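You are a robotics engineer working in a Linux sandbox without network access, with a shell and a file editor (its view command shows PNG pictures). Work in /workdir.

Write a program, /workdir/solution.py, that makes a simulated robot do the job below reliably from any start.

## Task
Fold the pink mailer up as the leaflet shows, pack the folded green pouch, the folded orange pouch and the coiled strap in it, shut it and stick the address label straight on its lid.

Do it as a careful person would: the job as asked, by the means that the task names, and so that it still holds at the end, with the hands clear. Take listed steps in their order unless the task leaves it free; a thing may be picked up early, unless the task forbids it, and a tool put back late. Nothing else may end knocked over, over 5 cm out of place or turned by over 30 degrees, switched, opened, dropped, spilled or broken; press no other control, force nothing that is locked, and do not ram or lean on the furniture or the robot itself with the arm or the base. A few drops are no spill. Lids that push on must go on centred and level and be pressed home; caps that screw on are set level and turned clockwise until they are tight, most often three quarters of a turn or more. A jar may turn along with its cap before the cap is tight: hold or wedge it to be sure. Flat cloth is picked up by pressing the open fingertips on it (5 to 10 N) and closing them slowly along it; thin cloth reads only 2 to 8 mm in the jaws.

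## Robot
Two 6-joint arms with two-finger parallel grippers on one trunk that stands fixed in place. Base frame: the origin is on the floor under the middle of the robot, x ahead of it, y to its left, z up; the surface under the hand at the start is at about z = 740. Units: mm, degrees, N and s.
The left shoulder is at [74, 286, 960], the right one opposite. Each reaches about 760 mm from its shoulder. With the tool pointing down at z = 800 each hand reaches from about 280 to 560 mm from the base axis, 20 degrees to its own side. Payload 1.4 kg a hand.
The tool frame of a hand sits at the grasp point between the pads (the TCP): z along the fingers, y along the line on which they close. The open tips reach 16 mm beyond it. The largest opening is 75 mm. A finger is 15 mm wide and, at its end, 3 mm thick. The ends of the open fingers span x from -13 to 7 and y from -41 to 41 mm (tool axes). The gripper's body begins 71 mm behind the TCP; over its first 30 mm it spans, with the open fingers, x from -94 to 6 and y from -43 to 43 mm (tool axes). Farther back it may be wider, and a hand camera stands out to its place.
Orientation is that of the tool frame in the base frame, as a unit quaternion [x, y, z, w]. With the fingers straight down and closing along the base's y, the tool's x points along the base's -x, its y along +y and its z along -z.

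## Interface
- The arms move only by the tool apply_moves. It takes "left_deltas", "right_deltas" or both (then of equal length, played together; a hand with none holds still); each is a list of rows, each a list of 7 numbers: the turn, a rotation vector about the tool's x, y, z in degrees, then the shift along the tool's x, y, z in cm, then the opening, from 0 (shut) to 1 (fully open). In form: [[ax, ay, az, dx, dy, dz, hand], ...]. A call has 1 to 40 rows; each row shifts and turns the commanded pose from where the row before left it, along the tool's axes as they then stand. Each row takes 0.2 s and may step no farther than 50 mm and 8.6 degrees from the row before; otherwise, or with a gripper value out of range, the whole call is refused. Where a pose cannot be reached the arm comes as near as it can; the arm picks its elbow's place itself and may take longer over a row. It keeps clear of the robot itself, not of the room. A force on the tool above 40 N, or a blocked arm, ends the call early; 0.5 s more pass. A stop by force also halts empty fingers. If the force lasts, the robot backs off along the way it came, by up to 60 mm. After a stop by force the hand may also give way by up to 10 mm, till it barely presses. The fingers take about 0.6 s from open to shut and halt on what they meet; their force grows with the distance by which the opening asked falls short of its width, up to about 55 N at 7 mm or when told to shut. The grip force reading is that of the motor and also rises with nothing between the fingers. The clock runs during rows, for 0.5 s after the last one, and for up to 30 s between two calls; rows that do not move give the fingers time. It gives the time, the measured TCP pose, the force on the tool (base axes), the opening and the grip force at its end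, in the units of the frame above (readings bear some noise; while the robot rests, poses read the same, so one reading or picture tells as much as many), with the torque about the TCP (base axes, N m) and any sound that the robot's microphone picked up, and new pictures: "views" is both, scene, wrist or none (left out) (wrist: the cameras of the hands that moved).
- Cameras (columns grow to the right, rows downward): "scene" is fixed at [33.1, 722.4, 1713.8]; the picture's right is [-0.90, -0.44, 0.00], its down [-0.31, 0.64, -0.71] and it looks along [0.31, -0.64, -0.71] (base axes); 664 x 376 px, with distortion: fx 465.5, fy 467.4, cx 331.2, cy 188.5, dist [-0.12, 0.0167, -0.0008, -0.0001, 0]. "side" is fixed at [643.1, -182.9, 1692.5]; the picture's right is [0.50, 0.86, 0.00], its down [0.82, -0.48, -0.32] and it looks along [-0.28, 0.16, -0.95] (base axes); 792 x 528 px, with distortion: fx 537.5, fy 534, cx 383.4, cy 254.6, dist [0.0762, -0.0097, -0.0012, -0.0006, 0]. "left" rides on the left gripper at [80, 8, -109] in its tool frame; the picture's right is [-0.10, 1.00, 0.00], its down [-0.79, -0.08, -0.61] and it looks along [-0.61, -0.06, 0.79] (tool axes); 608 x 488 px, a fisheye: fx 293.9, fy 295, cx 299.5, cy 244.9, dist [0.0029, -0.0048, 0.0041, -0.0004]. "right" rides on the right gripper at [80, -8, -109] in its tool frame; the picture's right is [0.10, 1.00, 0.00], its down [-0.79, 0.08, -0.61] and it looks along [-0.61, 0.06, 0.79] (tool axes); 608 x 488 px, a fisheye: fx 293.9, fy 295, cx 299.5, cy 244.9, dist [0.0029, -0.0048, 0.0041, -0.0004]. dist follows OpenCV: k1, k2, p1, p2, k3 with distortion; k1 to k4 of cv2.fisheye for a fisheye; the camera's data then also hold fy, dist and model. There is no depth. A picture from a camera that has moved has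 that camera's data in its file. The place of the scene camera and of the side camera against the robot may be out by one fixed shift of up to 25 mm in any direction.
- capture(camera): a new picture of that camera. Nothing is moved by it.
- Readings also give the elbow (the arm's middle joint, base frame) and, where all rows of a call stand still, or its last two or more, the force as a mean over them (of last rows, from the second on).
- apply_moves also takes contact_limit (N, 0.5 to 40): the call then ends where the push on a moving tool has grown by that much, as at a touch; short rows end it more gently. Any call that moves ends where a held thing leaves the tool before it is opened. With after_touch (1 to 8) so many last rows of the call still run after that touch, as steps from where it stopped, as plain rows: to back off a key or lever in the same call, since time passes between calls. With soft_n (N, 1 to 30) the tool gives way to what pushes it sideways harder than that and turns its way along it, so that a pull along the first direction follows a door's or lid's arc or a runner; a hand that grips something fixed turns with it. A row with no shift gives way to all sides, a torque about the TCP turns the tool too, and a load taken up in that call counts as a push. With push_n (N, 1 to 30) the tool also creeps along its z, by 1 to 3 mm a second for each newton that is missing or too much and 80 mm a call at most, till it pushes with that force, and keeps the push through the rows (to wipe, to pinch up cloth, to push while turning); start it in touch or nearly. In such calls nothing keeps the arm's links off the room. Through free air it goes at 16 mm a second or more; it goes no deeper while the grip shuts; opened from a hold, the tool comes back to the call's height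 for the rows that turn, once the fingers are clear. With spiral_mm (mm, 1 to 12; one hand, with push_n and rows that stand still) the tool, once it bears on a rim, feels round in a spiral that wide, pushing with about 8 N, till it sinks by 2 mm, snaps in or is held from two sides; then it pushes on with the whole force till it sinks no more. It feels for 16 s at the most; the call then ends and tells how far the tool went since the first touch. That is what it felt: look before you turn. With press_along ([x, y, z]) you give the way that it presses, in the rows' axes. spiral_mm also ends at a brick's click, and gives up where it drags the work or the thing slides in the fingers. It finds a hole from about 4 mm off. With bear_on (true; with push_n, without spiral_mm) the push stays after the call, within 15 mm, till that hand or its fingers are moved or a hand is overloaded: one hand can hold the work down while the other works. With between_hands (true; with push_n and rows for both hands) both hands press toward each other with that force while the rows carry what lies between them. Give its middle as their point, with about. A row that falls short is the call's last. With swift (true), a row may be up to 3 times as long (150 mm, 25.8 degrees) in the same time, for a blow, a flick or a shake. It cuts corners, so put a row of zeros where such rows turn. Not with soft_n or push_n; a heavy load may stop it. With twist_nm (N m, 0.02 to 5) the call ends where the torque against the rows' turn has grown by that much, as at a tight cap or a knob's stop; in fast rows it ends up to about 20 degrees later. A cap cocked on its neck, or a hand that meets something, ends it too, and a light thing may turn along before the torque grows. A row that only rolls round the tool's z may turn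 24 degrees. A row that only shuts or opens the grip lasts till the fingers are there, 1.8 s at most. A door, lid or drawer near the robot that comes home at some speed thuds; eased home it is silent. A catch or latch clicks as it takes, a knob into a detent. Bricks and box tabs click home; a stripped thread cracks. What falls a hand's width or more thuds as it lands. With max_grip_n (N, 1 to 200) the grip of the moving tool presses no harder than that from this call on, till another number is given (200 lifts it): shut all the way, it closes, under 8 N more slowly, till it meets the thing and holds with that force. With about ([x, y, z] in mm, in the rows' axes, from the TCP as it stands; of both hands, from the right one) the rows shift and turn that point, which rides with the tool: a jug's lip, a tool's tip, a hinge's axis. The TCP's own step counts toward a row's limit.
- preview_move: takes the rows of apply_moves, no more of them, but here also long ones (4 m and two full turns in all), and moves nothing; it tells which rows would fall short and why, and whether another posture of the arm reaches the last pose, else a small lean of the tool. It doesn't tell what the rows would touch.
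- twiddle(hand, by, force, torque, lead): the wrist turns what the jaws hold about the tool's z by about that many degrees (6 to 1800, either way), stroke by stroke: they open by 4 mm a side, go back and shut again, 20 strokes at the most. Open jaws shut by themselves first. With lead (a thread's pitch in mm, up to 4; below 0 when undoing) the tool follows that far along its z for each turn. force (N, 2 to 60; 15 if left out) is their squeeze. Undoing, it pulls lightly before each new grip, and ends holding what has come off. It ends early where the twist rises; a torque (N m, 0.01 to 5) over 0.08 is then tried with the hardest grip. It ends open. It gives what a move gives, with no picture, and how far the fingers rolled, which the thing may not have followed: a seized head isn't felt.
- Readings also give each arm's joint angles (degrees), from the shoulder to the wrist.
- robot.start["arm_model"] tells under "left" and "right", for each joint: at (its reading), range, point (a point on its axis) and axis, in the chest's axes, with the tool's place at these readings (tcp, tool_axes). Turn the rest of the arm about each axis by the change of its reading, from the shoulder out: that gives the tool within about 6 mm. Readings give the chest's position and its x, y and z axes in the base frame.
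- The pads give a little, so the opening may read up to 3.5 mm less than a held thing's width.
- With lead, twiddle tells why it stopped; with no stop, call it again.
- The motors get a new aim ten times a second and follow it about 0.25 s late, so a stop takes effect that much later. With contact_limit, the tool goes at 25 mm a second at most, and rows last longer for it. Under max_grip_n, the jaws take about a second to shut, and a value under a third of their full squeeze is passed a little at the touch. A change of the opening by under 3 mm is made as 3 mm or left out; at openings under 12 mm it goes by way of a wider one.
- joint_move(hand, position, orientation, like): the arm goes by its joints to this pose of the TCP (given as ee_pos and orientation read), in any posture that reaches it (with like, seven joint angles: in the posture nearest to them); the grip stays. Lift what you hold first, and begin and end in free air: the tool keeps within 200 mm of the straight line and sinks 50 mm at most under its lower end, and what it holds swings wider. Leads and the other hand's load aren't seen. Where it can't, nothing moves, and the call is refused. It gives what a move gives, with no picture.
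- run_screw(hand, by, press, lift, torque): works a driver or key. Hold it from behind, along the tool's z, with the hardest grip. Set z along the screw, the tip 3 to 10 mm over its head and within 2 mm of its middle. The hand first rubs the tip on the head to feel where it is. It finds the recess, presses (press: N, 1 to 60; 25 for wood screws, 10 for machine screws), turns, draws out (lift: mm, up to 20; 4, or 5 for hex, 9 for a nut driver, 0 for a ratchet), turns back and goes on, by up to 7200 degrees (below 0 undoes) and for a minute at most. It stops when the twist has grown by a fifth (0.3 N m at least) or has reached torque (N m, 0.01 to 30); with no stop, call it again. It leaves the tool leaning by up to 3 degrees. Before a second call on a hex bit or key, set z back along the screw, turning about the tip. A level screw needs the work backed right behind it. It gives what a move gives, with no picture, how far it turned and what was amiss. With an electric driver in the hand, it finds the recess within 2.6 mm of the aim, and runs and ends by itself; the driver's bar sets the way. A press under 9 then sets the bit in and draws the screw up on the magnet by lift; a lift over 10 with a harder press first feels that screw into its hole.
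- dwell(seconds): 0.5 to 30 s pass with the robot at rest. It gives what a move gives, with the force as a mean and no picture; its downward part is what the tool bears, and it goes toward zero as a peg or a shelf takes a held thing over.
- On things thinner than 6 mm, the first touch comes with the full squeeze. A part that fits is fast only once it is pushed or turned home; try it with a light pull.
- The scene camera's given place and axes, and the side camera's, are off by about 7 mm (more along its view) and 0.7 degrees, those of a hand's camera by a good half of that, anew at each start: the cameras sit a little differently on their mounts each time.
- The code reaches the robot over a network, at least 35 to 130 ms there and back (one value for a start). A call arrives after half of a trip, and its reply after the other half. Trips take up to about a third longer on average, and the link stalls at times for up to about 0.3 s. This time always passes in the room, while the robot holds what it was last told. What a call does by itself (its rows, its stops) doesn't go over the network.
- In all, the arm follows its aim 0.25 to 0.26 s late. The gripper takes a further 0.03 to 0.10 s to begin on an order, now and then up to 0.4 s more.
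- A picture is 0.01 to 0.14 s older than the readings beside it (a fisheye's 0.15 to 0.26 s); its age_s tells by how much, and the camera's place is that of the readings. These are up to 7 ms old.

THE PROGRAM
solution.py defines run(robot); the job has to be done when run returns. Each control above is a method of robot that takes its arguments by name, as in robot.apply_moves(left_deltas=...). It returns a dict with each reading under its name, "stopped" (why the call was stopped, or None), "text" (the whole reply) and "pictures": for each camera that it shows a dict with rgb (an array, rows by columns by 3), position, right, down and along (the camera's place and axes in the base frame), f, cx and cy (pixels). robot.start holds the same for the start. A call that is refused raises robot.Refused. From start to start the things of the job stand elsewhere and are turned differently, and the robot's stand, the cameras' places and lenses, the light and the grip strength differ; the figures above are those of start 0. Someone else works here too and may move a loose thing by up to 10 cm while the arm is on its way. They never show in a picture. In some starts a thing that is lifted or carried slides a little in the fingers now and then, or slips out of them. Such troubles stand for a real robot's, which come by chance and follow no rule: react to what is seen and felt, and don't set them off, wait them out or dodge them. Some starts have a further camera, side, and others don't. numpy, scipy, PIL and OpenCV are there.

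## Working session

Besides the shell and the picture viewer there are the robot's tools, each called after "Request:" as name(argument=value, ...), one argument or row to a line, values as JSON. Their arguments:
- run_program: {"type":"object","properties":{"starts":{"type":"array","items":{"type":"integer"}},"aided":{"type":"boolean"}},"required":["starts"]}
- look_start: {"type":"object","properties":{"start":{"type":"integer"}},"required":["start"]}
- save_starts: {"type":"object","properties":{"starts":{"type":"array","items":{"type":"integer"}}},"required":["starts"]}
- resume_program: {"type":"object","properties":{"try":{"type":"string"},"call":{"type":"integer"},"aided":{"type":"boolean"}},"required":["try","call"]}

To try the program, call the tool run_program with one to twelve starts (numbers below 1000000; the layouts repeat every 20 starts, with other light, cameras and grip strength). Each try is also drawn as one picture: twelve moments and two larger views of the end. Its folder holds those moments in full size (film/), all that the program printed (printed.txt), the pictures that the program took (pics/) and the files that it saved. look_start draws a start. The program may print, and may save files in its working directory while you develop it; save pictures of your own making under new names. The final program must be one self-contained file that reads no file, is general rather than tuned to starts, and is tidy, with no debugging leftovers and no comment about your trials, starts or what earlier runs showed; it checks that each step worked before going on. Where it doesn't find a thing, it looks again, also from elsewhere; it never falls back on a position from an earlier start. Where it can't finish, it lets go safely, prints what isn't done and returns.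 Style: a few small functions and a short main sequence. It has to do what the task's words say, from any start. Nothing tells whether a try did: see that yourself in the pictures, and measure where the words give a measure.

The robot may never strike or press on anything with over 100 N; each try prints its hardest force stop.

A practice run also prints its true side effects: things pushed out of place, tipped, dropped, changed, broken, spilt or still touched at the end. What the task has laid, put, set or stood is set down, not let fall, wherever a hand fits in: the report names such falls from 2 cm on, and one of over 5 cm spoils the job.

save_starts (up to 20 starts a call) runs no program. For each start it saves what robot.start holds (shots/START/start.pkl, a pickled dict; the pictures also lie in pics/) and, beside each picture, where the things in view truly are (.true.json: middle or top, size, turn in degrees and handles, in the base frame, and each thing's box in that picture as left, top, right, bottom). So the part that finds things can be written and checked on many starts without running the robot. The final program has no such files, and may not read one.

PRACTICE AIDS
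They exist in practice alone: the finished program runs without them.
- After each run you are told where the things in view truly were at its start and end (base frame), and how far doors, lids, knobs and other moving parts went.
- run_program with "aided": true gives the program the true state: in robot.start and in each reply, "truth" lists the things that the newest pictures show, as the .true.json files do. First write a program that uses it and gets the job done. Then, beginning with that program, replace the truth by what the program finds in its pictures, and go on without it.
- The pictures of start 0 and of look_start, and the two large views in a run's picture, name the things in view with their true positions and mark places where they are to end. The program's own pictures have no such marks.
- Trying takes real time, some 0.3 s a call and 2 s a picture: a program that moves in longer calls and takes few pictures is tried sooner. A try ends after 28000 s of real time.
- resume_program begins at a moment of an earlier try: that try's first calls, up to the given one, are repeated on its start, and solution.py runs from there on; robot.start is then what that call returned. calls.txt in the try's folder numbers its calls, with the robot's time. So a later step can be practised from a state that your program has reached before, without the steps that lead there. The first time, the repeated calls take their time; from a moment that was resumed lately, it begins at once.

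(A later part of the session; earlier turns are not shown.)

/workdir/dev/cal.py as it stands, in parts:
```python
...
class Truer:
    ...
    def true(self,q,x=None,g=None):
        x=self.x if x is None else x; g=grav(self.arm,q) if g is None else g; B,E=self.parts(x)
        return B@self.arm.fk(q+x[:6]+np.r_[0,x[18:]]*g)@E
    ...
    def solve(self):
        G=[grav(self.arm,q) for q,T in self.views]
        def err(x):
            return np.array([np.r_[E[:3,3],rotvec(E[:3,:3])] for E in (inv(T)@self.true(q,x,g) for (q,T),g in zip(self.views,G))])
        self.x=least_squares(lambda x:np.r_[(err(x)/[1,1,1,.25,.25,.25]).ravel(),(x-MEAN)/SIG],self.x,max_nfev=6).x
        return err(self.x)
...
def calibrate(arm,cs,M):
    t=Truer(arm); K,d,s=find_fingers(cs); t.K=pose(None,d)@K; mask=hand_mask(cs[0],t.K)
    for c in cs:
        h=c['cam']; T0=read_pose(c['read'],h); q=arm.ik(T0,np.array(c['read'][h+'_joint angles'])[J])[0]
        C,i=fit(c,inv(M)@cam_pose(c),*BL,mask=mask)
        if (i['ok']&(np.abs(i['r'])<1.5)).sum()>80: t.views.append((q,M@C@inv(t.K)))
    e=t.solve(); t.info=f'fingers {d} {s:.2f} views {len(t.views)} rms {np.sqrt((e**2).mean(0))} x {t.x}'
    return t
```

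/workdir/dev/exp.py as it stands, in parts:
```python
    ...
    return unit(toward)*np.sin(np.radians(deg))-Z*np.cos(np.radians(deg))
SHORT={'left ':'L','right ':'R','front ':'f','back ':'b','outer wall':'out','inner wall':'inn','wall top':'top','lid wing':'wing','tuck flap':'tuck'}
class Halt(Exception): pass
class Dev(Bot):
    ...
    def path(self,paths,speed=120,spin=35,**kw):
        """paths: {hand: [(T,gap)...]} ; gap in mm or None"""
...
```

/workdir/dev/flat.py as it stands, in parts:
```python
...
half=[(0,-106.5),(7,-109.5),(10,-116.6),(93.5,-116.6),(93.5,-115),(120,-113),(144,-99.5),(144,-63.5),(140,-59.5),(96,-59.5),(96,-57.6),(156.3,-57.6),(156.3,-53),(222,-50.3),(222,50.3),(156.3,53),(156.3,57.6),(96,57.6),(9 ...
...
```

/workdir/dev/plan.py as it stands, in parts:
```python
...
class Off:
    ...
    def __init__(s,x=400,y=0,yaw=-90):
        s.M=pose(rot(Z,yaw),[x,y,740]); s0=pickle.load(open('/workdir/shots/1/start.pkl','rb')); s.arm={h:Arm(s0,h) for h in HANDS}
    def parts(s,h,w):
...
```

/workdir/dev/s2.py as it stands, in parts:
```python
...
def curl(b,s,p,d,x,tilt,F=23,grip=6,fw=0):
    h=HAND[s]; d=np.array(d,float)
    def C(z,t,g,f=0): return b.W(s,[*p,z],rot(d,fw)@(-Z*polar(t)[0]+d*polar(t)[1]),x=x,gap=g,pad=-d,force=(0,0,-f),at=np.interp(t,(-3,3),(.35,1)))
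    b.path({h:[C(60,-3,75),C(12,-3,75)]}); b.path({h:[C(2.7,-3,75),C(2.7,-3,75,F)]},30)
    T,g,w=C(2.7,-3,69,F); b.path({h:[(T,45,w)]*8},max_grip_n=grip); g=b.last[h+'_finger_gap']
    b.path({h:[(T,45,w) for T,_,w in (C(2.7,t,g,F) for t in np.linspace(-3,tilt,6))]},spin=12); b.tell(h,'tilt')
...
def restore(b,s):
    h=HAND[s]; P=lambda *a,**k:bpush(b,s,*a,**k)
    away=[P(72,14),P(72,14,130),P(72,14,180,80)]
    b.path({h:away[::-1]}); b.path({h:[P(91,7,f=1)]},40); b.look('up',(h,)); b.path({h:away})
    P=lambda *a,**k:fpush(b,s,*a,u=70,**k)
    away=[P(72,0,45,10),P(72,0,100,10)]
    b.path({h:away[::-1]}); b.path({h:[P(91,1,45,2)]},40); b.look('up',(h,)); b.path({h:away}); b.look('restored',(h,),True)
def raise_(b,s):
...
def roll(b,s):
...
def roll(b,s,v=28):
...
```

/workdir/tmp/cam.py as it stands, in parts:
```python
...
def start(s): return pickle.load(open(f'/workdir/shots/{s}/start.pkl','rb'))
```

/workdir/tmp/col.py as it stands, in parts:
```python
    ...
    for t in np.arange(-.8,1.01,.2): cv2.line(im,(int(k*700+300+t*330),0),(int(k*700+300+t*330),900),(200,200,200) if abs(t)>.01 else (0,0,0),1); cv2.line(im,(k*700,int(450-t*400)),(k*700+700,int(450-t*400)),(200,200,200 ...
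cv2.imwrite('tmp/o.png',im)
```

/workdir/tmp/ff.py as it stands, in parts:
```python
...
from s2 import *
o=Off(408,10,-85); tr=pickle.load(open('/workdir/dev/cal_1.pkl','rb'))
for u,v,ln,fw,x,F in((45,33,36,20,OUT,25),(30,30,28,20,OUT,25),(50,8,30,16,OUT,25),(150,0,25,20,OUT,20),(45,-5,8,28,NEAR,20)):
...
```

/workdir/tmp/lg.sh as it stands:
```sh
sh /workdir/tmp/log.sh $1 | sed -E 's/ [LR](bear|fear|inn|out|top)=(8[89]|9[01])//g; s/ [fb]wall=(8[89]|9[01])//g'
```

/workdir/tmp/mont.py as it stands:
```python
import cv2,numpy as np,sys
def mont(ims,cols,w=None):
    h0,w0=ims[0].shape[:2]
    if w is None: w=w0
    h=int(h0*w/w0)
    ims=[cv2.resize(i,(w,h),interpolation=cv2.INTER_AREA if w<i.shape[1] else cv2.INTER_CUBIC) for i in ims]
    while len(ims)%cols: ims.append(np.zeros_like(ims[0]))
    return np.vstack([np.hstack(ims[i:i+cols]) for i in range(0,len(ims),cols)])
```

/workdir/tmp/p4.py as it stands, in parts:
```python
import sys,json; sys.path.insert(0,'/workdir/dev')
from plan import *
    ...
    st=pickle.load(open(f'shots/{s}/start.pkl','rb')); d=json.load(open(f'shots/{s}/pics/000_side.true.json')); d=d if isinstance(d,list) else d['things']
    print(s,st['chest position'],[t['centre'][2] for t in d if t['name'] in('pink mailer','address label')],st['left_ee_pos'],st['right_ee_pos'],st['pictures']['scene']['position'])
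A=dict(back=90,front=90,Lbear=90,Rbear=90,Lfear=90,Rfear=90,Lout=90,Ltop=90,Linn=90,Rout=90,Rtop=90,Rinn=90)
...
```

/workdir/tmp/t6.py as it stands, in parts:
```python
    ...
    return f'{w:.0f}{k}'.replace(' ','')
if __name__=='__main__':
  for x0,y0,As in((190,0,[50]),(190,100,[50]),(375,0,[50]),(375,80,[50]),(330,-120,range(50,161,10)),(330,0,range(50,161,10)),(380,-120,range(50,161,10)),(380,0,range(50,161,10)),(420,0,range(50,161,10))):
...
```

```bash
mkdir -p /workdir/src && cd /workdir/src && cat > a_base.py <<'E'
"""Fold the pink mailer, pack the pouches and the strap in it, shut it and label it.

Lengths are mm, angles degrees, forces N. The mailer's frame has its origin under the middle
of the base, u along the front wall to the right, v toward the lid and z up. Way points are
written for the right hand (side 1) and mirrored for the left one (side -1).
"""
import itertools
import re
from collections import namedtuple

import cv2
import numpy as np

TABLE = 740.0
CARD = 2.7
RIGHT, LEFT = 1, -1
FRONT, BACK = -1, 1
X, Y, Z = np.eye(3)
OUT, NEAR = X, -Y
TIP = np.array([0.0, 0.0, 16.0])
TRUNK = 178.0

Way = namedtuple("Way", "pose gap load")
NO_LOAD = np.zeros(6)


class Trouble(Exception):
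    """A step did not go as it should."""


# ---------------------------------------------------------------- geometry

def unit(v):
    return np.asarray(v, float) / np.linalg.norm(v)


def polar(angle):
    return np.array([np.cos(np.radians(angle)), np.sin(np.radians(angle))])


def rot(axis, angle):
    return cv2.Rodrigues(axis * np.radians(angle))[0]


def rotvec(R):
    sine = np.array([R[2, 1] - R[1, 2], R[0, 2] - R[2, 0], R[1, 0] - R[0, 1]]) / 2
    if np.linalg.norm(sine) < 1e-3 and np.trace(R) > 0:
        return np.degrees(sine)
    return np.degrees(cv2.Rodrigues(np.ascontiguousarray(R))[0].ravel())


def pose(R=np.eye(3), p=(0, 0, 0)):
    T = np.eye(4)
    T[:3, :3], T[:3, 3] = R, p
    return T


def inv(T):
    return pose(T[:3, :3].T, -T[:3, :3].T @ T[:3, 3])


def place(T, points):
    return np.asarray(points, float) @ T[:3, :3].T + T[:3, 3]


def hinge(point, axis, angle):
    R = rot(axis, angle)
    return pose(R, point - R @ point)


def nudge(x):
    """The pose made of a shift x[:3] and a rotation vector x[3:6]."""
    return pose(rot(x[3:6], 1), x[:3])


def blend(A, B, t):
    R = A[:3, :3] @ rot(rotvec(A[:3, :3].T @ B[:3, :3]), t)
    return pose(R, A[:3, 3] * (1 - t) + B[:3, 3] * t)


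def apart(A, B):
    """Distance and angle between two poses."""
    return np.linalg.norm(A[:3, 3] - B[:3, 3]), np.linalg.norm(rotvec(A[:3, :3].T @ B[:3, :3]))


def flat(x, y, yaw, z=TABLE):
    return pose(rot(Z, yaw), (x, y, z))


def yaw_of(T):
    return np.degrees(np.arctan2(T[1, 0], T[0, 0]))


def aim(along, camera):
    """Tool axes with the fingers along one direction and the camera's side toward another."""
    z = unit(along)
    x = unit(camera - z * np.dot(camera, z))
    return np.column_stack([x, np.cross(z, x), z])


def lean(inward, forward=0):
    """Finger direction that leans toward -u and toward +v by these angles."""
    return unit([-np.tan(np.radians(inward)), np.tan(np.radians(forward)), -1])


def slant(angle, bearing):
    """Finger direction that leans by an angle, toward -u at bearing 0 and toward +v at 90."""
    c, s = polar(angle)
    return np.array([-s * polar(bearing)[0], s * polar(bearing)[1], -c])


def rectangle(u0, u1, v0, v1):
    return [(u0, v0), (u1, v0), (u1, v1), (u0, v1)]


def rim(corners, step, z=0.0):
    """Points all round a polygon."""
    corners = np.array(corners, float)
    points = np.vstack([np.linspace(a, b, int(np.linalg.norm(b - a) / step) + 1, endpoint=False)
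                        for a, b in zip(corners, np.roll(corners, -1, 0))])
    return np.column_stack([points, np.full(len(points), z)])


def regress(errors, x, prior, sigma, tolerance):
    """One Gauss-Newton step that discounts errors beyond the tolerance."""
    now = errors(x)
    J = np.column_stack([(errors(x + step) - now) / 0.01 for step in np.eye(len(x)) * 0.01])
    change = np.zeros(len(x))
    for widen in (4, 2, 1, 1, 1):
        weighted = J.T / (1 + ((now + J @ change) / (tolerance * widen)) ** 2) ** 2
        change = -np.linalg.solve(weighted @ J + np.diag(sigma ** -2.0), weighted @ now + (x - prior) / sigma ** 2)
    return x + change, now + J @ change


# ---------------------------------------------------------------- the mailer

def mirrored(half):
    return half + [(-u, v) for u, v in half[::-1]]


def mailer_panels():
    """Each panel of the flat blank: its parent, a point on its crease, the crease's axis, its corners."""
    ear = [(92.4, 59.5), (140, 59.5), (144, 63.5), (144, 99.5), (120, 113), (92.4, 115)]
    wing = [(85, 121), (97.5, 123.5), (109, 131), (120, 142.5), (135.7, 165), (135.7, 202), (85, 220)]
    panels = {
        "base": (None, (0, 0), X, rectangle(-95.7, 95.7, -56.6, 56.6)),
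        "front": ("base", (0, -56.6), -X, mirrored([(3, -107), (7, -109.5), (10, -116.6), (93.5, -116.6), (93.5, -56.6)])),
        "back": ("base", (0, 56.6), X, rectangle(-93.5, 93.5, 56.6, 117.3)),
        "lid": ("back", (0, 117.3), X, rectangle(-85, 85, 117.3, 227.1)),
        "tuck": ("lid", (0, 227.1), X, mirrored([(80, 227.1), (80, 260), (78, 269), (74, 275.5), (68, 279.5), (60, 281)])),
    }
    for s in (RIGHT, LEFT):
        for name, parent, crease, corners in (
                ("outer", "base", 95.7, rectangle(95.7, 156.8, -57.6, 57.6)),
                ("top", ("outer", s), 156.8, rectangle(156.8, 163.6, -53, 53)),
                ("inner", ("top", s), 163.6, [(163.6, -53), (222, -50.3), (222, 50.3), (163.6, 53)]),
                ("front ear", "front", 92.4, [(u, -v) for u, v in ear]),
                ("back ear", "back", 92.4, ear),
                ("wing", "lid", 85, wing)):
            panels[name, s] = (parent, (s * crease, 0), -s * Y, [(s * u, v) for u, v in corners])
    return panels


PANELS = mailer_panels()
RIMS = {name: rim(panel[3], 8, CARD / 2) for name, panel in PANELS.items()}
CREASES = list(PANELS)[1:]
FLAT = dict.fromkeys(CREASES, 0.0)
WALL = {FRONT: "front", BACK: "back"}
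WALL_FOOT = np.array([56.6, CARD / 2])
LID_HINGE = np.array([56.6, 62.1])
LID_LENGTH = 109.8


def panel_frames(angles):
    frames = {"base": np.eye(4)}
    for name in CREASES:
        parent, (u, v), axis, _ = PANELS[name]
        frames[name] = frames[parent]
        if angles[name]:
            frames[name] = frames[parent] @ hinge(np.array([u, v, CARD / 2]), axis, angles[name])
    return frames


def panel_rims(angles):
    frames = panel_frames(angles)
    return [place(frames[name], RIMS[name]) for name in PANELS]


# ---------------------------------------------------------------- the arms

JOINTS = [0, 1, 3, 4, 5, 6]
GIVE = 57.3 / np.array([72, 72, 68, 10.3, 10.5, 10])
LINK_MASS = np.array([1.3, 1.0, 0.4, 0.35, 0.7])
# An arm's errors: joint offsets, tool pose, base pose, sag of five joints under their own weight.
ERROR_MEAN = np.r_[np.zeros(18), 0.05, 0, 0.6, 0.5, 0]
ERROR_SIGMA = np.array([2.0] * 6 + [3] * 3 + [0.5] * 3 + [3] * 3 + [1] * 3 + [0.1, 0.1, 0.5, 0.5, 0.5])


def read_pose(reading, name):
    q = unit(reading[name + "_orientation"])
    K = np.cross(np.eye(3), q[:3])
    return pose(np.eye(3) + 2 * q[3] * K + 2 * K @ K, reading[name + "_ee_pos"])


def camera_pose(picture):
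    u, _, v = np.linalg.svd(np.column_stack([picture["right"], picture["down"], picture["along"]]))
    return pose(u @ v, picture["position"])


def block(xs, ys, zs):
    return list(itertools.product(xs, ys, zs))


def hand_parts(gap):
    """Convex parts of a hand in its tool frame; the camera comes last."""
    parts = []
    for s in (1, -1):
        ends = [block((-7, 7), (s * gap / 2, s * (gap / 2 + 3)), (16,)),
                block((-33, 7), (s * gap / 2, s * (gap / 2 + 7)), (-9,)),
                block((-94, 7), (s * gap / 2, s * (gap / 2 + 28)), (-50, -70))]
        parts += [ends[0] + ends[1], ends[1] + ends[2]]
    return parts + [block((-94, 7), (-50, 50), (-62, -105)), block((-80, -8), (-40, 40), (-105, -200)),
                    block((0, 105), (-25, 25), (-100, -135))]


class Arm:
    """One arm's kinematics, its errors as far as they are known, and what it was last told."""

    def __init__(self, start, side):
        self.side, self.name = side, "right" if side == RIGHT else "left"
        model = start["arm_model"][self.name]
        chest = pose(np.array(start["chest axes"]).T, start["chest position"])
        self.zero, self.limits = np.array(model["at"])[JOINTS], np.array(model["range"])[JOINTS]
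        self.points = place(chest, np.array(model["point"])[JOINTS])
        self.axes = np.array([unit(chest[:3, :3] @ model["axis"][j]) for j in JOINTS])
        self.tool = self.command = read_pose(start, self.name)
        self.mount = self.camera = inv(self.tool) @ camera_pose(start["pictures"][self.name])
        self.errors = ERROR_MEAN
        self.joints = self.zero
        self.gap = min(75.0, start[self.name + "_finger_gap"])
        self.goal = Way(self.true_pose(), self.gap, NO_LOAD)

    def forward(self, q):
        """The tool's pose, and a point on each joint's axis with its direction."""
        T, points, axes = np.eye(4), [], []
        for point, axis, angle in zip(self.points, self.axes, q - self.zero):
            points.append(place(T, point))
            axes.append(T[:3, :3] @ axis)
            T = T @ hinge(point, axis, angle)
        return T @ self.tool, np.array(points), np.array(axes)

    def inverse(self, T, q=None):
        """Joint angles for a pose, and how far they stay from their limits (below 0: out of reach)."""
        if q is None:
            wrist = place(T, (-44, 0, -166)) - self.points[0]
            bearing = np.degrees(np.arctan2(wrist[1], wrist[0]))
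            q = np.array([bearing, 30, 90, 50, 90, 0])
            q[5] = rotvec(self.forward(q)[0][:3, :3].T @ T[:3, :3])[2]
        weight = np.array([1, 1, 1, 3, 3, 3.0])
        for _ in range(25):
            now, points, axes = self.forward(q)
            error = np.r_[T[:3, 3] - now[:3, 3], rotvec(T[:3, :3] @ now[:3, :3].T)] * weight
            if np.abs(error).max() < 0.05:
                break
            J = np.vstack([np.radians(np.cross(axes, now[:3, 3] - points)).T, axes.T]) * weight[:, None]
            step = np.linalg.solve(J.T @ J + 0.05 * np.eye(6), J.T @ error)
            q = q + step * min(1, 20 / np.abs(step).max())
        margin = np.minimum(q - self.limits[:, 0], self.limits[:, 1] - q).min()
        return q, margin if np.abs(error).max() < 1 else -99

    def weight_torques(self, q):
        T, points, axes = self.forward(q)
        centres = np.vstack([(points[1:4] + points[2:5]) / 2, points[5], place(T, (-40, 0, -100))])
        levers = np.array([LINK_MASS[j:] @ (centres[j:] - points[j + 1]) for j in range(5)]) / 1000
        return np.r_[0, (axes[1:] * np.cross(levers, -9.81 * Z)).sum(1)]

    @staticmethod
    def base_error(errors):
        centre = pose(p=(350, 0, TABLE))
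        return centre @ nudge(errors[12:18]) @ inv(centre)

    def true_pose(self, q=None, errors=None, torques=None):
        """Where the tool really is when the joints read q."""
        q = self.joints if q is None else q
        errors = self.errors if errors is None else errors
        torques = self.weight_torques(q) if torques is None else torques
        bent = q + errors[:6] + np.r_[0, errors[18:]] * torques
        return self.base_error(errors) @ self.forward(bent)[0] @ nudge(errors[6:12])

    def joints_for(self, way, q):
        """The joint angles to ask for, so that the soft arm is at the way point and bears its load."""
        bent = self.inverse(inv(self.base_error(self.errors)) @ way.pose @ inv(nudge(self.errors[6:12])), q)[0]
        q = bent - self.errors[:6]
        q = q - np.r_[0, self.errors[18:]] * self.weight_torques(q)
        if way.load.any():
            _, points, axes = self.forward(bent)
            give = GIVE * (axes * (np.cross((way.pose[:3, 3] - points) / 1000, way.load[:3]) + way.load[3:])).sum(1)
            q = q + give / max(1, np.abs(give).max() / 13.5, np.linalg.norm(give @ axes) / 27)
        return q

    def reaches(self, way, margin=8):
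        """Whether the hand can take this way point, clear of the trunk."""
        nearest = min(place(way.pose, part)[:, 0].min() for part in hand_parts(way.gap))
        return nearest > TRUNK and self.inverse(way.pose)[1] > margin

    def solids(self, gap):
        """Convex parts of the hand, the wrist and the forearm, where they are now."""
        T = self.true_pose()
        _, points, _ = self.forward(self.joints)
        cube = np.array(block((-1, 1), (-1, 1), (-1, 1)))
        links = [np.vstack([a + 42 * cube, b + 42 * cube])
                 for a, b in ((points[2], points[3]), (points[3], place(T, (-44, 0, -175))))]
        return links + [place(T, part) for part in hand_parts(gap)]

E
cat > b_vision.py <<'E'

# ---------------------------------------------------------------- seeing

def project(picture, points):
    """Pixels of points given in the camera's frame."""
    x, y, z = np.moveaxis(points, -1, 0)
    k = picture["dist"]
    if picture.get("model") == "fisheye":
        r = np.hypot(x, y) + 1e-9
        t = np.arctan2(r, z)
        t2 = np.minimum(t * t, 2.2)
        scale = t * (1 + t2 * (k[0] + t2 * (k[1] + t2 * (k[2] + t2 * k[3])))) / r
        u, v = x * scale, y * scale
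    else:
        a, b = x / np.maximum(z, 1), y / np.maximum(z, 1)
        r2 = np.minimum(a * a + b * b, 2)
        scale = 1 + r2 * (k[0] + r2 * (k[1] + r2 * k[4]))
        u = a * scale + 2 * k[2] * a * b + k[3] * (r2 + 2 * a * a)
        v = b * scale + k[2] * (r2 + 2 * b * b) + 2 * k[3] * a * b
    return np.stack([picture["f"] * u + picture["cx"], picture["fy"] * v + picture["cy"]], -1)


def sample(image, pixels):
    return cv2.remap(image, np.float32(pixels[..., 0]), np.float32(pixels[..., 1]), cv2.INTER_LINEAR)


class View:
    """A picture, its camera's pose, and the pixels that the arms leave clear."""

    def __init__(self, picture, camera, solids=()):
        self.picture, self.camera = picture, camera
        hidden = np.zeros(picture["rgb"].shape[:2], np.uint8)
        for solid in solids:
            a, b = np.triu_indices(len(solid), 1)
            points = place(inv(camera), np.linspace(solid[a], solid[b], 5).reshape(-1, 3))
            points = points[points[:, 2] > 0.1 * np.linalg.norm(points, axis=1)]
            if len(points) > 2:
                cv2.fillConvexPoly(hidden, cv2.convexHull(np.int32(project(picture, points))), 1)
        if picture.get("model") == "fisheye":
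            rows, columns = np.indices(hidden.shape)
            hidden[np.hypot(columns - picture["cx"], rows - picture["cy"]) > 1.07 * picture["f"]] = 1
        self.clear = 1 - cv2.dilate(hidden, np.ones((9, 9)))

    def pixels(self, points):
        return project(self.picture, place(inv(self.camera), points))

    def smooth(self):
        return cv2.GaussianBlur(np.float32(self.picture["rgb"]), (0, 0), 0.8)

    def magenta(self):
        return self.smooth() @ np.float32([1, -2, 1])

    def colours(self):
        """Red against green, blue against green and brightness, all as logarithms."""
        red, green, blue = cv2.split(np.log(self.smooth() + 8))
        return red - green, blue - green, green

    def evidence(self, kind):
        """From -1 to 1 for each pixel, how much it looks like this kind of thing; 0 where it is hidden."""
        return np.clip(kind(*self.colours()), -1, 1) * self.clear

    def plan(self, image, plane, radius, step):
        """The image as it falls on a plane, as a square map with u along its columns."""
        ticks = np.arange(-radius, radius + 0.1, step)
        u, v = np.meshgrid(ticks, ticks)
        return sample(np.float32(image), self.pixels(place(plane, np.dstack([u, v, 0 * u]))))

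    def silhouette(self, box, angles, shrink=1):
        mask = np.zeros(self.clear[::shrink, ::shrink].shape, np.uint8)
        rims = panel_rims(angles)
        pixels = np.int32(self.pixels(place(box, np.vstack(rims))) * (16 / shrink))
        for outline in np.split(pixels, np.cumsum([len(r) for r in rims[:-1]])):
            cv2.fillPoly(mask, [outline], 1, shift=4)
        return mask


def pink(red, blue, light):
    return np.minimum(red + blue - 0.16, red - 0.12) / 0.07


def match(evidence, outlines, step, turns, border):
    """The best place on a map for a shape: a score up to 1, and its pose in the map's plane."""
    size = int((max(np.linalg.norm(o, axis=1).max() for o in outlines) + border) / step) + 1
    padded = cv2.copyMakeBorder(evidence, size, size, size, size, cv2.BORDER_CONSTANT)
    brush = cv2.getStructuringElement(cv2.MORPH_ELLIPSE, (2 * int(border / step) + 1,) * 2)
    found = []
    for turn in turns:
        inside = np.zeros((2 * size + 1,) * 2, np.uint8)
        for outline in outlines:
            cv2.fillPoly(inside, [np.int32((outline @ rot(Z, turn)[:2, :2].T / step + size) * 16)], 1, shift=4)
        around = cv2.dilate(inside, brush) - inside
        template = np.float32(inside / inside.sum() - around / around.sum()) / 2
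        _, score, _, spot = cv2.minMaxLoc(cv2.matchTemplate(padded, template, cv2.TM_CCORR))
        found.append((score, *(np.array(spot) - (len(evidence) - 1) / 2) * step, turn))
    score, u, v, turn = max(found)
    return score, flat(u, v, turn, 0)


def find_edges(view, magenta, pixels, normals, radius):
    """Along each normal, how far out the pink ends, and whether it clearly does."""
    reach = np.arange(-radius - 3, radius + 3.1, 0.5)
    lines = pixels[:, None] + reach[:, None] * normals[:, None]
    profile = sample(magenta[1], lines)
    seen = sample(np.float32(view.clear), lines) > 0.99
    drop = cv2.GaussianBlur(profile[:, :-6] - profile[:, 6:], (5, 1), 1) * seen[:, :-6] * seen[:, 6:]
    best = np.argmax(drop * (1 - 0.5 * (reach[3:-3] / (radius + 2)) ** 2), 1)
    offset = reach[3:-3][best]
    level = sample(magenta[0], pixels[:, None] + (offset[:, None] + np.arange(-3, 3.1, 0.5))[..., None] * normals[:, None])
    high, low = level[:, :2].mean(1, keepdims=True), level[:, -2:].mean(1, keepdims=True)
    offset = offset + (np.clip((level - low) / np.maximum(high - low, 1e-3), 0, 1).sum(1) - 6.5) / 2
    return offset, drop[np.arange(len(best)), best] > 0.7


def outline_points(view, box, angles):
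    """The rim points that lie on the mailer's visible outline, with their outward normals in the picture."""
    frames, rims = panel_frames(angles), panel_rims(angles)
    points = place(box, np.vstack(rims))
    ahead = place(box, np.vstack([np.roll(r, -1, 0) for r in rims]))
    faces = np.vstack([np.tile((box @ frames[name])[:3, 2], (len(RIMS[name]), 1)) for name in PANELS])
    pixels = view.pixels(points)
    along = view.pixels(ahead) - pixels
    normals = along[:, ::-1] * (1, -1) / (np.linalg.norm(along, axis=1, keepdims=True) + 1e-9)
    shape = np.float32(view.silhouette(box, angles))
    out, within = (sample(shape, pixels[:, None] + sign * np.array([[3.0], [6.0]]) * normals[:, None]).max(1) for sign in (1, -1))
    normals[within < out] *= -1
    bulge = np.abs(((view.pixels(points + faces * CARD / 2) - pixels) * normals).sum(1))
    clear = sample(np.float32(view.clear), pixels[:, None] + np.array([[-4.0], [4.0]]) * normals[:, None]).min(1) > 0.99
    chosen = np.flatnonzero((np.minimum(out, within) < 0.01) & clear & (np.linalg.norm(along, axis=1) > 1))
    return chosen, pixels[chosen], normals[chosen], bulge[chosen]


def fit_outline(view, box, angles, loose, camera_sigma, box_sigma, radii):
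    """Fit camera, mailer and loose creases to the pink outline; also tell how many of its points agree."""
    magenta = view.magenta(), np.clip(pink(*view.colours()), -1, 1)
    sigma = np.r_[np.repeat(camera_sigma, 3), box_sigma, box_sigma, box_sigma / 2, [5.0] * len(loose)]
    x = prior = np.zeros(len(sigma))
    camera, agree, total = view.camera, 0, 1

    def state(x):
        return camera @ nudge(x), box @ flat(*x[6:9], 0), {**angles, **{n: angles[n] + d for n, d in zip(loose, x[9:])}}

    for radius in radii:
        view.camera, *now = state(x)
        chosen, pixels, normals, bulge = outline_points(view, *now)
        if len(chosen) < 20:
            break
        offset, sharp = find_edges(view, magenta, pixels, normals, radius)
        target = (pixels * normals).sum(1) + offset - bulge

        def errors(x):
            eye, frame, folds = state(x)
            seen = project(view.picture, place(inv(eye) @ frame, np.vstack(panel_rims(folds))[chosen]))
            return ((seen * normals).sum(1) - target)[sharp] / 1.5

        x, left = regress(errors, x, prior, sigma, max(radius / 8, 0.7))
        agree, total = (np.abs(left) < 1.3).sum(), len(chosen)
    view.camera = camera
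    return (*state(x), agree, agree / total)


def search_mailer(view, box, angles, unsure, steps):
    """Move the mailer and its unsure creases till its silhouette covers the pink best."""
    evidence = np.ascontiguousarray(view.evidence(pink)[::2, ::2])

    def cover(frame, folds):
        return float((evidence * view.silhouette(frame, folds, 2)).sum())

    def swing(folds):
        for name, (low, high) in unsure.items():
            trials = [{**folds, name: a} for a in (folds[name], *np.arange(low, high + 1, 5.0))]
            folds = max(trials, key=lambda f: cover(box, f) - 0.5 * abs(f[name] - angles[name]))
        return folds

    folds = swing(angles)
    for step, count in steps:
        shifts = np.arange(-count, count + 1) * step
        trials = [box @ flat(u, v, turn, 0) for u in shifts for v in shifts for turn in (0, -step / 2, step / 2)]
        box = max(trials, key=lambda frame: cover(frame, folds))
    return box, swing(folds)


def finger_edges():
    """Points on the edges of the open fingertips, each with a second point on the edge and one inside."""
    edges = []
    for a, b, inside in (((7, 40.3, 15), (7, 44.1, -7), (7, 37.5, 0)), ((7, 38.1, 16), (7, 39.7, 16), (7, 38.5, 0)),
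                         ((6, 37.5, 16), (-5, 37.5, 16), (7, 40.5, 0))):
        edges += [np.array([p, p + 0.01 * np.subtract(b, a), inside]) * (1, s, 1) for p in np.linspace(a, b, 8) for s in (1, -1)]
    return np.array(edges)


def find_mount(arm, views):
    """The hand camera's pose on the tool, from where the open fingers stand out against the pink card."""
    magenta, edges = np.mean([view.magenta() for view in views], 0), finger_edges()

    def seen(shift):
        point, ahead, inside = np.moveaxis(project(views[0].picture, place(inv(arm.mount), edges - shift)), 1, 0)
        normals = (ahead - point)[:, ::-1] * (1, -1) / np.linalg.norm(ahead - point, axis=1, keepdims=True)
        return point, normals * np.sign(((point - inside) * normals).sum(1, keepdims=True))

    def profile(shift, reach):
        point, normals = seen(shift)
        return sample(magenta, point[:, None] + np.array(reach)[:, None] * normals[:, None])

    ticks = np.arange(-12, 12.1, 2)
    shift = max(np.array(block(ticks, ticks, ticks[::2])), key=lambda s: np.diff(profile(s, (-1.5, 1.5))).mean())
    for _ in range(5):
        point, normals = seen(shift)
        level = profile(shift, np.arange(-2.5, 2.6, 0.5))
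        low, high = level[:, :2].mean(1, keepdims=True), level[:, -2:].mean(1, keepdims=True)
        offset = (5.5 - np.clip((level - low) / np.maximum(high - low, 1e-3), 0, 1).sum(1)) / 2
        shift = regress(lambda s: ((seen(s)[0] - point) * normals).sum(1) - offset, shift, 0, np.full(3, 6.0), 1.5)[0]
    return pose(p=shift) @ arm.mount

E
cd /workdir; cat > tmp/v1.py <<'E'
import sys,glob,pickle,time; sys.path.insert(0,'/workdir/dev'); sys.path.insert(0,'/workdir/tmp')
import cal as oldcal
from mont import mont
exec(open('src/a_base.py').read()+open('src/b_vision.py').read())
np.set_printoptions(precision=1,suppress=True,linewidth=200)
st=pickle.load(open('shots/1/start.pkl','rb')); arms={a.name:a for a in (Arm(st,1),Arm(st,-1))}
tr=pickle.load(open('dev/cal_1.pkl','rb'))
for h,a in arms.items(): a.errors=tr[h].x; a.camera=tr[h].K
def tname(n):
    n=n.replace('pink mailer ',''); s=1 if n.startswith('right ') else -1 if n.startswith('left ') else 0
    if s: n=n.split(' ',1)[1]; return ({'outer wall':'outer','wall top':'top','inner wall':'inner','lid wing':'wing'}.get(n,n),s)
    return {'front wall':'front','back wall':'back','tuck flap':'tuck'}.get(n,n)
def mkview(c):
    sol=[]
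    for h,a in arms.items():
        a.joints=a.inverse(read_pose(c['read'],h),np.array(c['read'][h+'_joint angles'])[JOINTS])[0]
        s=a.solids(c['read'][h+'_finger_gap']); sol+=s[2:-2] if h==c['cam'] else s
    a=arms[c['cam']]; return View(c,a.true_pose()@a.camera,sol)
def overlay(v,box,ang,cam=None):
    im=v.picture['rgb'][...,::-1].copy(); im[v.clear==0]//=2; c0=v.camera
    if cam is not None: v.camera=cam
    ch,px,n,b=outline_points(v,box,ang); v.camera=c0
    for p in px+n*b[:,None]: cv2.circle(im,tuple(np.int32(p*16)),24,(0,255,0),-1,cv2.LINE_AA,4)
    return im
if __name__=='__main__':
    ang=dict(FLAT); ims=[]; rng=np.random.default_rng(0)
    for run,lo,hi in (('050',10,80),('052',80,93),('057',93,146),('058',146,180),('059',180,192),('060',192,200),('062',200,211),('063',211,247),('065',247,269),('066',269,283)):
      for f in sorted(glob.glob(f'runs/{run}_start1/snap_*.pkl')):
        c=pickle.load(open(f,'rb'))
        if not lo<=c['n']<=hi: continue
        for t in c['truth']:
            if 'now' in t and tname(t['name']) in ang: ang[tname(t['name'])]=t['now']
        if c['cam'] not in arms or c['tag'] not in('rest','low','shoved','restored','clear','end','later','moved'): continue
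        m=[t for t in c['truth'] if t['name']=='pink mailer']
        if not m: continue
        M=flat(*m[0]['centre'][:2],m[0]['yaw']); v=mkview(c); t0=time.time()
        b,a=search_mailer(v,M@flat(*rng.normal(0,[8,8,3]),0),ang,{},((10,2),(4,1)))
        t1=time.time(); cam,b,a,n,q=fit_outline(v,b,a,[k for k in CREASES if ang[k]],(1,.25),20.,(10,6,4,3))
        D=inv(M)@b; print(run,c['n'],c['cam'],c['tag'],n,round(q,2),D[:2,3],round(yaw_of(D),1),{k:round(a[k]-ang[k]) for k in a if abs(a[k]-ang[k])>3},round(t1-t0,2),round(time.time()-t1,2))
        ims.append(overlay(v,b,a,cam))
    cv2.imwrite('tmp/o.png',mont(ims[::2][:12],4,400))
E
python tmp/v1.py
```

```text
050 19 right rest 153 0.96 [ 0.2 -1.1] 0.3 {} 0.04 0.03
050 28 left rest 154 0.96 [-0.2 -0.2] 0.4 {} 0.04 0.03
050 45 right low 56 0.82 [-3.4  0.6] -0.3 {} 0.05 0.04
050 62 right rest 24 0.23 [ 0.6 27. ] -7.9 {} 0.05 0.04
050 70 right shoved 95 0.8 [-1.8  0.1] -0.5 {'tuck': -6} 0.05 0.04
050 80 right rest 35 0.97 [-0.2 -0.7] -0.1 {} 0.05 0.04
052 80 right rest 47 0.94 [ 0.5 -1.6] -0.6 {} 0.05 0.04
052 93 right rest 107 0.96 [-1.8 -0.1] 0.2 {} 0.05 0.04
057 112 right rest 72 0.91 [ 0.4 -1.5] 0.0 {} 0.04 0.04
057 123 right rest 109 0.89 [-1.4  0.6] -0.4 {} 0.05 0.04
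057 129 right rest 116 0.9 [0.2 1.2] -0.5 {'front': 3, ('wing', 1): 4} 0.05 0.04
057 139 left rest 79 0.82 [-0.   1.4] -0.5 {} 0.05 0.04
057 145 left rest 116 0.95 [2.6 1.3] 0.1 {('wing', 1): -5} 0.05 0.04
058 155 left restored 103 0.87 [ 2.1 -0. ] -0.9 {} 0.05 0.05
059 184 right clear 206 0.96 [ 1.2 -2. ] 0.6 {} 0.05 0.05
059 192 left rest 159 0.93 [0.2 0.4] 0.1 {} 0.05 0.05
062 211 right end 75 0.6 [-2.9 -1.1] -1.7 {} 0.05 0.05
063 224 left rest 157 0.93 [-1.  -1.3] -0.0 {'lid': 4, ('outer', 1): -4, ('top', 1): -4} 0.05 0.05
063 237 right rest 125 0.77 [-2.9  7.1] -0.8 {'back': 3, 'lid': 4, ('top', -1): -4} 0.05 0.05
063 247 right rest 106 0.59 [-25.3  -1.6] -0.1 {'tuck': 6} 0.05 0.05
065 250 right moved 124 0.6 [2.2 2.5] -2.7 {} 0.05 0.05
065 256 right rest 109 0.74 [ 1.1 -0.3] 0.5 {'front': 4} 0.05 0.05
066 280 right rest 167 0.91 [-12.3  -0. ] 0.3 {('outer', -1): 9} 0.05 0.05
066 282 right later 172 0.92 [-12.5   0.3] 0.3 {('outer', -1): 10} 0.05 0.05
```

View /workdir/tmp/o.png

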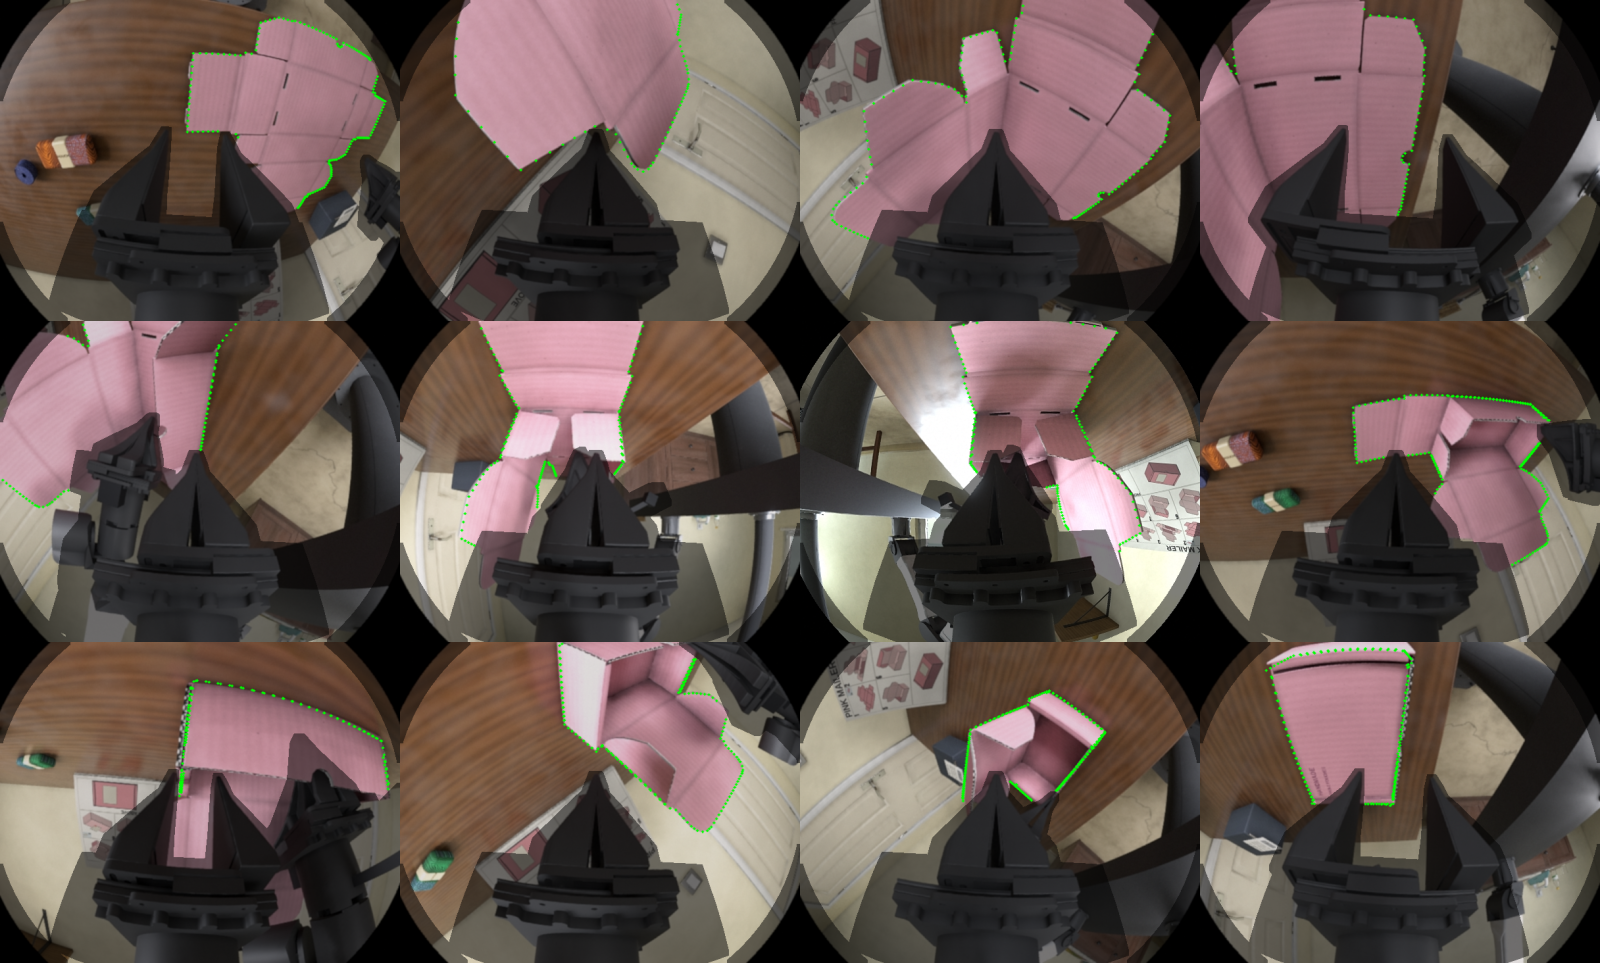

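```bash
cd /workdir; cat > tmp/v2.py <<'E'
import sys; sys.path.insert(0,'/workdir/tmp')
from v1 import *
import json
ang=dict(FLAT); H=np.zeros((2,120,160)); HL=np.zeros((2,120,160))
for run,lo,hi in (('057',93,146),('058',146,180),('059',180,192),('060',192,200),('062',200,211),('063',211,247),('065',247,269),('066',269,283)):
  for f in sorted(glob.glob(f'runs/{run}_start1/snap_*.pkl')):
    c=pickle.load(open(f,'rb'))
    if not lo<=c['n']<=hi: continue
    for t in c['truth']:
        if 'now' in t and tname(t['name']) in ang: ang[tname(t['name'])]=t['now']
    if c['cam'] not in arms or c['tag'] not in('rest','low','shoved','restored','clear','end','later','moved'): continue
    m=[t for t in c['truth'] if t['name']=='pink mailer']
    if not m: continue
    M=flat(*m[0]['centre'][:2],m[0]['yaw']); v=mkview(c); S=v.silhouette(M,ang); r,b,l=v.colours(); k=np.ones((15,15))
    for i,mask in enumerate((cv2.erode(S,k)&v.clear,(cv2.dilate(S,np.ones((101,101)))-cv2.dilate(S,k))&v.clear)):
        mask=mask>0; H[i]+=np.histogram2d(b[mask],r[mask],(120,160),((-.8,.4),(-.4,1.2)))[0]; HL[i]+=np.histogram2d(l[mask],(r+b)[mask],(120,160),((2.6,5.6),(-.8,.8)))[0]
def show(H,lines):
    im=np.zeros((120,160,3)); im[...,2]=np.log1p(H[0]); im[...,1]=np.log1p(H[1]); im=np.uint8(np.clip((im-2)/8,0,1)*255); im=cv2.resize(im,None,fx=5,fy=5,interpolation=cv2.INTER_NEAREST)
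    for x in range(0,800,50): im[::4,x]=(255,200,200) if x!=lines[0] else 255; 
    for y in range(0,600,50): im[y,::4]=(255,200,200)
    im[:,lines[0]]=255; im[lines[1]]=255
    return im[::-1]
cv2.imwrite('tmp/o.png',np.hstack([show(H,(200,400)),show(HL,(400,480))]))
c=pickle.load(open('runs/066_start1/snap_0282_right.pkl','rb')); print(c['rgb'][10:30:4,220]); c=pickle.load(open('runs/063_start1/snap_0237_right.pkl','rb')); print(c['rgb'][80,250:300:10])
E
python tmp/v2.py
```

```text
[[210 196 204]
 [193 150 165]
 [180 130 144]
 [169 122 133]
 [145 104 113]]
[[217 177 193]
 [220 199 211]
 [220 206 214]
 [220 214 216]
 [220 216 216]]
```

View /workdir/tmp/o.png

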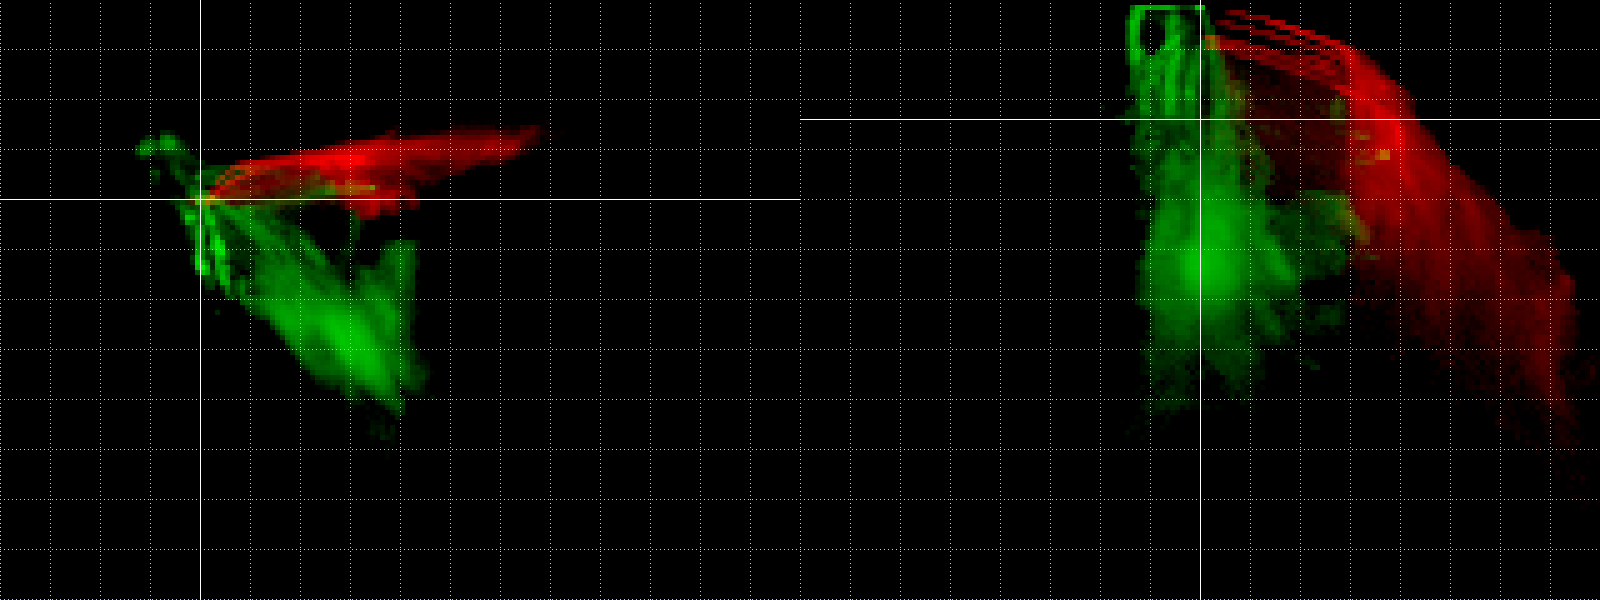

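```bash
cd /workdir; python - <<'E'
s=open('src/b_vision.py').read()
s=s.replace('''    return np.minimum(red + blue - 0.16, red - 0.12) / 0.07
''','''    """Pink card; where it is over-exposed it fades to white, which counts a little."""
    least = np.clip(0.17 - 0.3 * (light - 4.9), 0.05, 0.17)
    white = np.minimum((light - 5.27) / 0.05, (red + blue + 0.04) / 0.03)
    return np.maximum(np.minimum(red + blue - least, red - 0.75 * least) / 0.07, np.minimum(white, 0.35))
''')
s=s.replace('''        return self.smooth() @ np.float32([1, -2, 1])
''','''        """About linear in how much of a pixel the card covers, also where it is over-exposed."""
        rgb = self.smooth()
        return rgb @ np.float32([1, -2, 1]) + np.maximum(rgb[..., 1] - 170, 0)
''')
open('src/b_vision.py','w').write(s)
E
python tmp/v1.py | tail -11
cat > tmp/v3.py <<'E'
import sys; sys.path.insert(0,'/workdir/tmp')
from v1 import *
import json
rows=[];ims=[]
for S in range(20):
    st=pickle.load(open(f'shots/{S}/start.pkl','rb')); T={}
    for f in glob.glob(f'shots/{S}/pics/*.true.json'):
        d=json.load(open(f)); d=d if isinstance(d,list) else d.get('things',d)
        T.update({t['name']:t for t in d})
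    if S==0: print({k:v for k,v in T.items() if 'mailer ' not in k})
    for cam in('left','right'):
        v=View(st['pictures'][cam],camera_pose(st['pictures'][cam])); r,b,l=v.colours()
        p=v.picture['rgb']; print(S,cam,end=' ') if 0 else 0
        ims.append(p[...,::-1])
cv2.imwrite('tmp/o.png',mont(ims,8,200))
E
python tmp/v3.py | cut -c1-1800
```

```text
058 155 left restored 93 0.79 [ 1.5 -0.5] -1.0 {} 0.05 0.05
059 184 right clear 208 0.97 [ 1.1 -1.9] 0.6 {} 0.05 0.05
059 192 left rest 159 0.94 [0.2 0.5] 0.1 {} 0.05 0.05
062 211 right end 87 0.56 [-2.6 -0.6] 0.0 {('outer', -1): 5} 0.05 0.05
063 224 left rest 157 0.93 [-0.8 -0.7] 0.1 {'lid': 5, ('outer', 1): -4, ('top', 1): -4} 0.05 0.05
063 237 right rest 77 0.53 [  8.8 -10.6] 6.5 {'lid': 5, ('outer', 1): 4} 0.05 0.05
063 247 right rest 135 0.72 [-1.1 -1.3] -0.3 {('wing', -1): 4} 0.05 0.05
065 250 right moved 130 0.61 [2.2 2.6] -2.7 {} 0.05 0.05
065 256 right rest 111 0.76 [ 1.  -0.2] 0.5 {'front': 4} 0.05 0.05
066 280 right rest 136 0.91 [-1.9 -2.2] 0.3 {'front': 5} 0.05 0.05
066 282 right later 140 0.95 [-1.9 -1. ] 0.3 {'front': 3} 0.05 0.05
{'pink mailer': {'name': 'pink mailer', 'centre': [322.0, 18.0, 741.0], 'size': [191.0, 113.0, 3.0], 'yaw': -101.0, 'tilt': 0, 'foot_top_z': [740.0, 743.0], 'box': [193, 109, 370, 216]}, 'folded green pouch': {'name': 'folded green pouch', 'centre': [537.0, -334.0, 749.0], 'size': [96.0, 46.0, 18.0], 'yaw': -61.0, 'tilt': 0, 'foot_top_z': [740.0, 758.0], 'box': [89, 277, 130, 314]}, 'folded orange pouch': {'name': 'folded orange pouch', 'centre': [294.0, -346.0, 749.0], 'size': [96.0, 46.0, 18.0], 'yaw': -180.0, 'tilt': 0, 'foot_top_z': [740.0, 758.0], 'box': [20, 145, 72, 215]}, 'coiled strap': {'name': 'coiled strap', 'centre': [521.0, -231.0, 749.0], 'size': [41.0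, 39.0, 18.0], 'yaw': 83.0, 'tilt': 0, 'foot_top_z': [740.0, 758.0], 'box': [135, 278, 161, 303]}, 'address label': {'name': 'address label', 'centre': [503.0, 215.0, 815.0], 'size': [60.0, 80.0, 0.0], 'yaw': -86.0, 'tilt': 0, 'foot_top_z': [815.0, 816.0]}}
```

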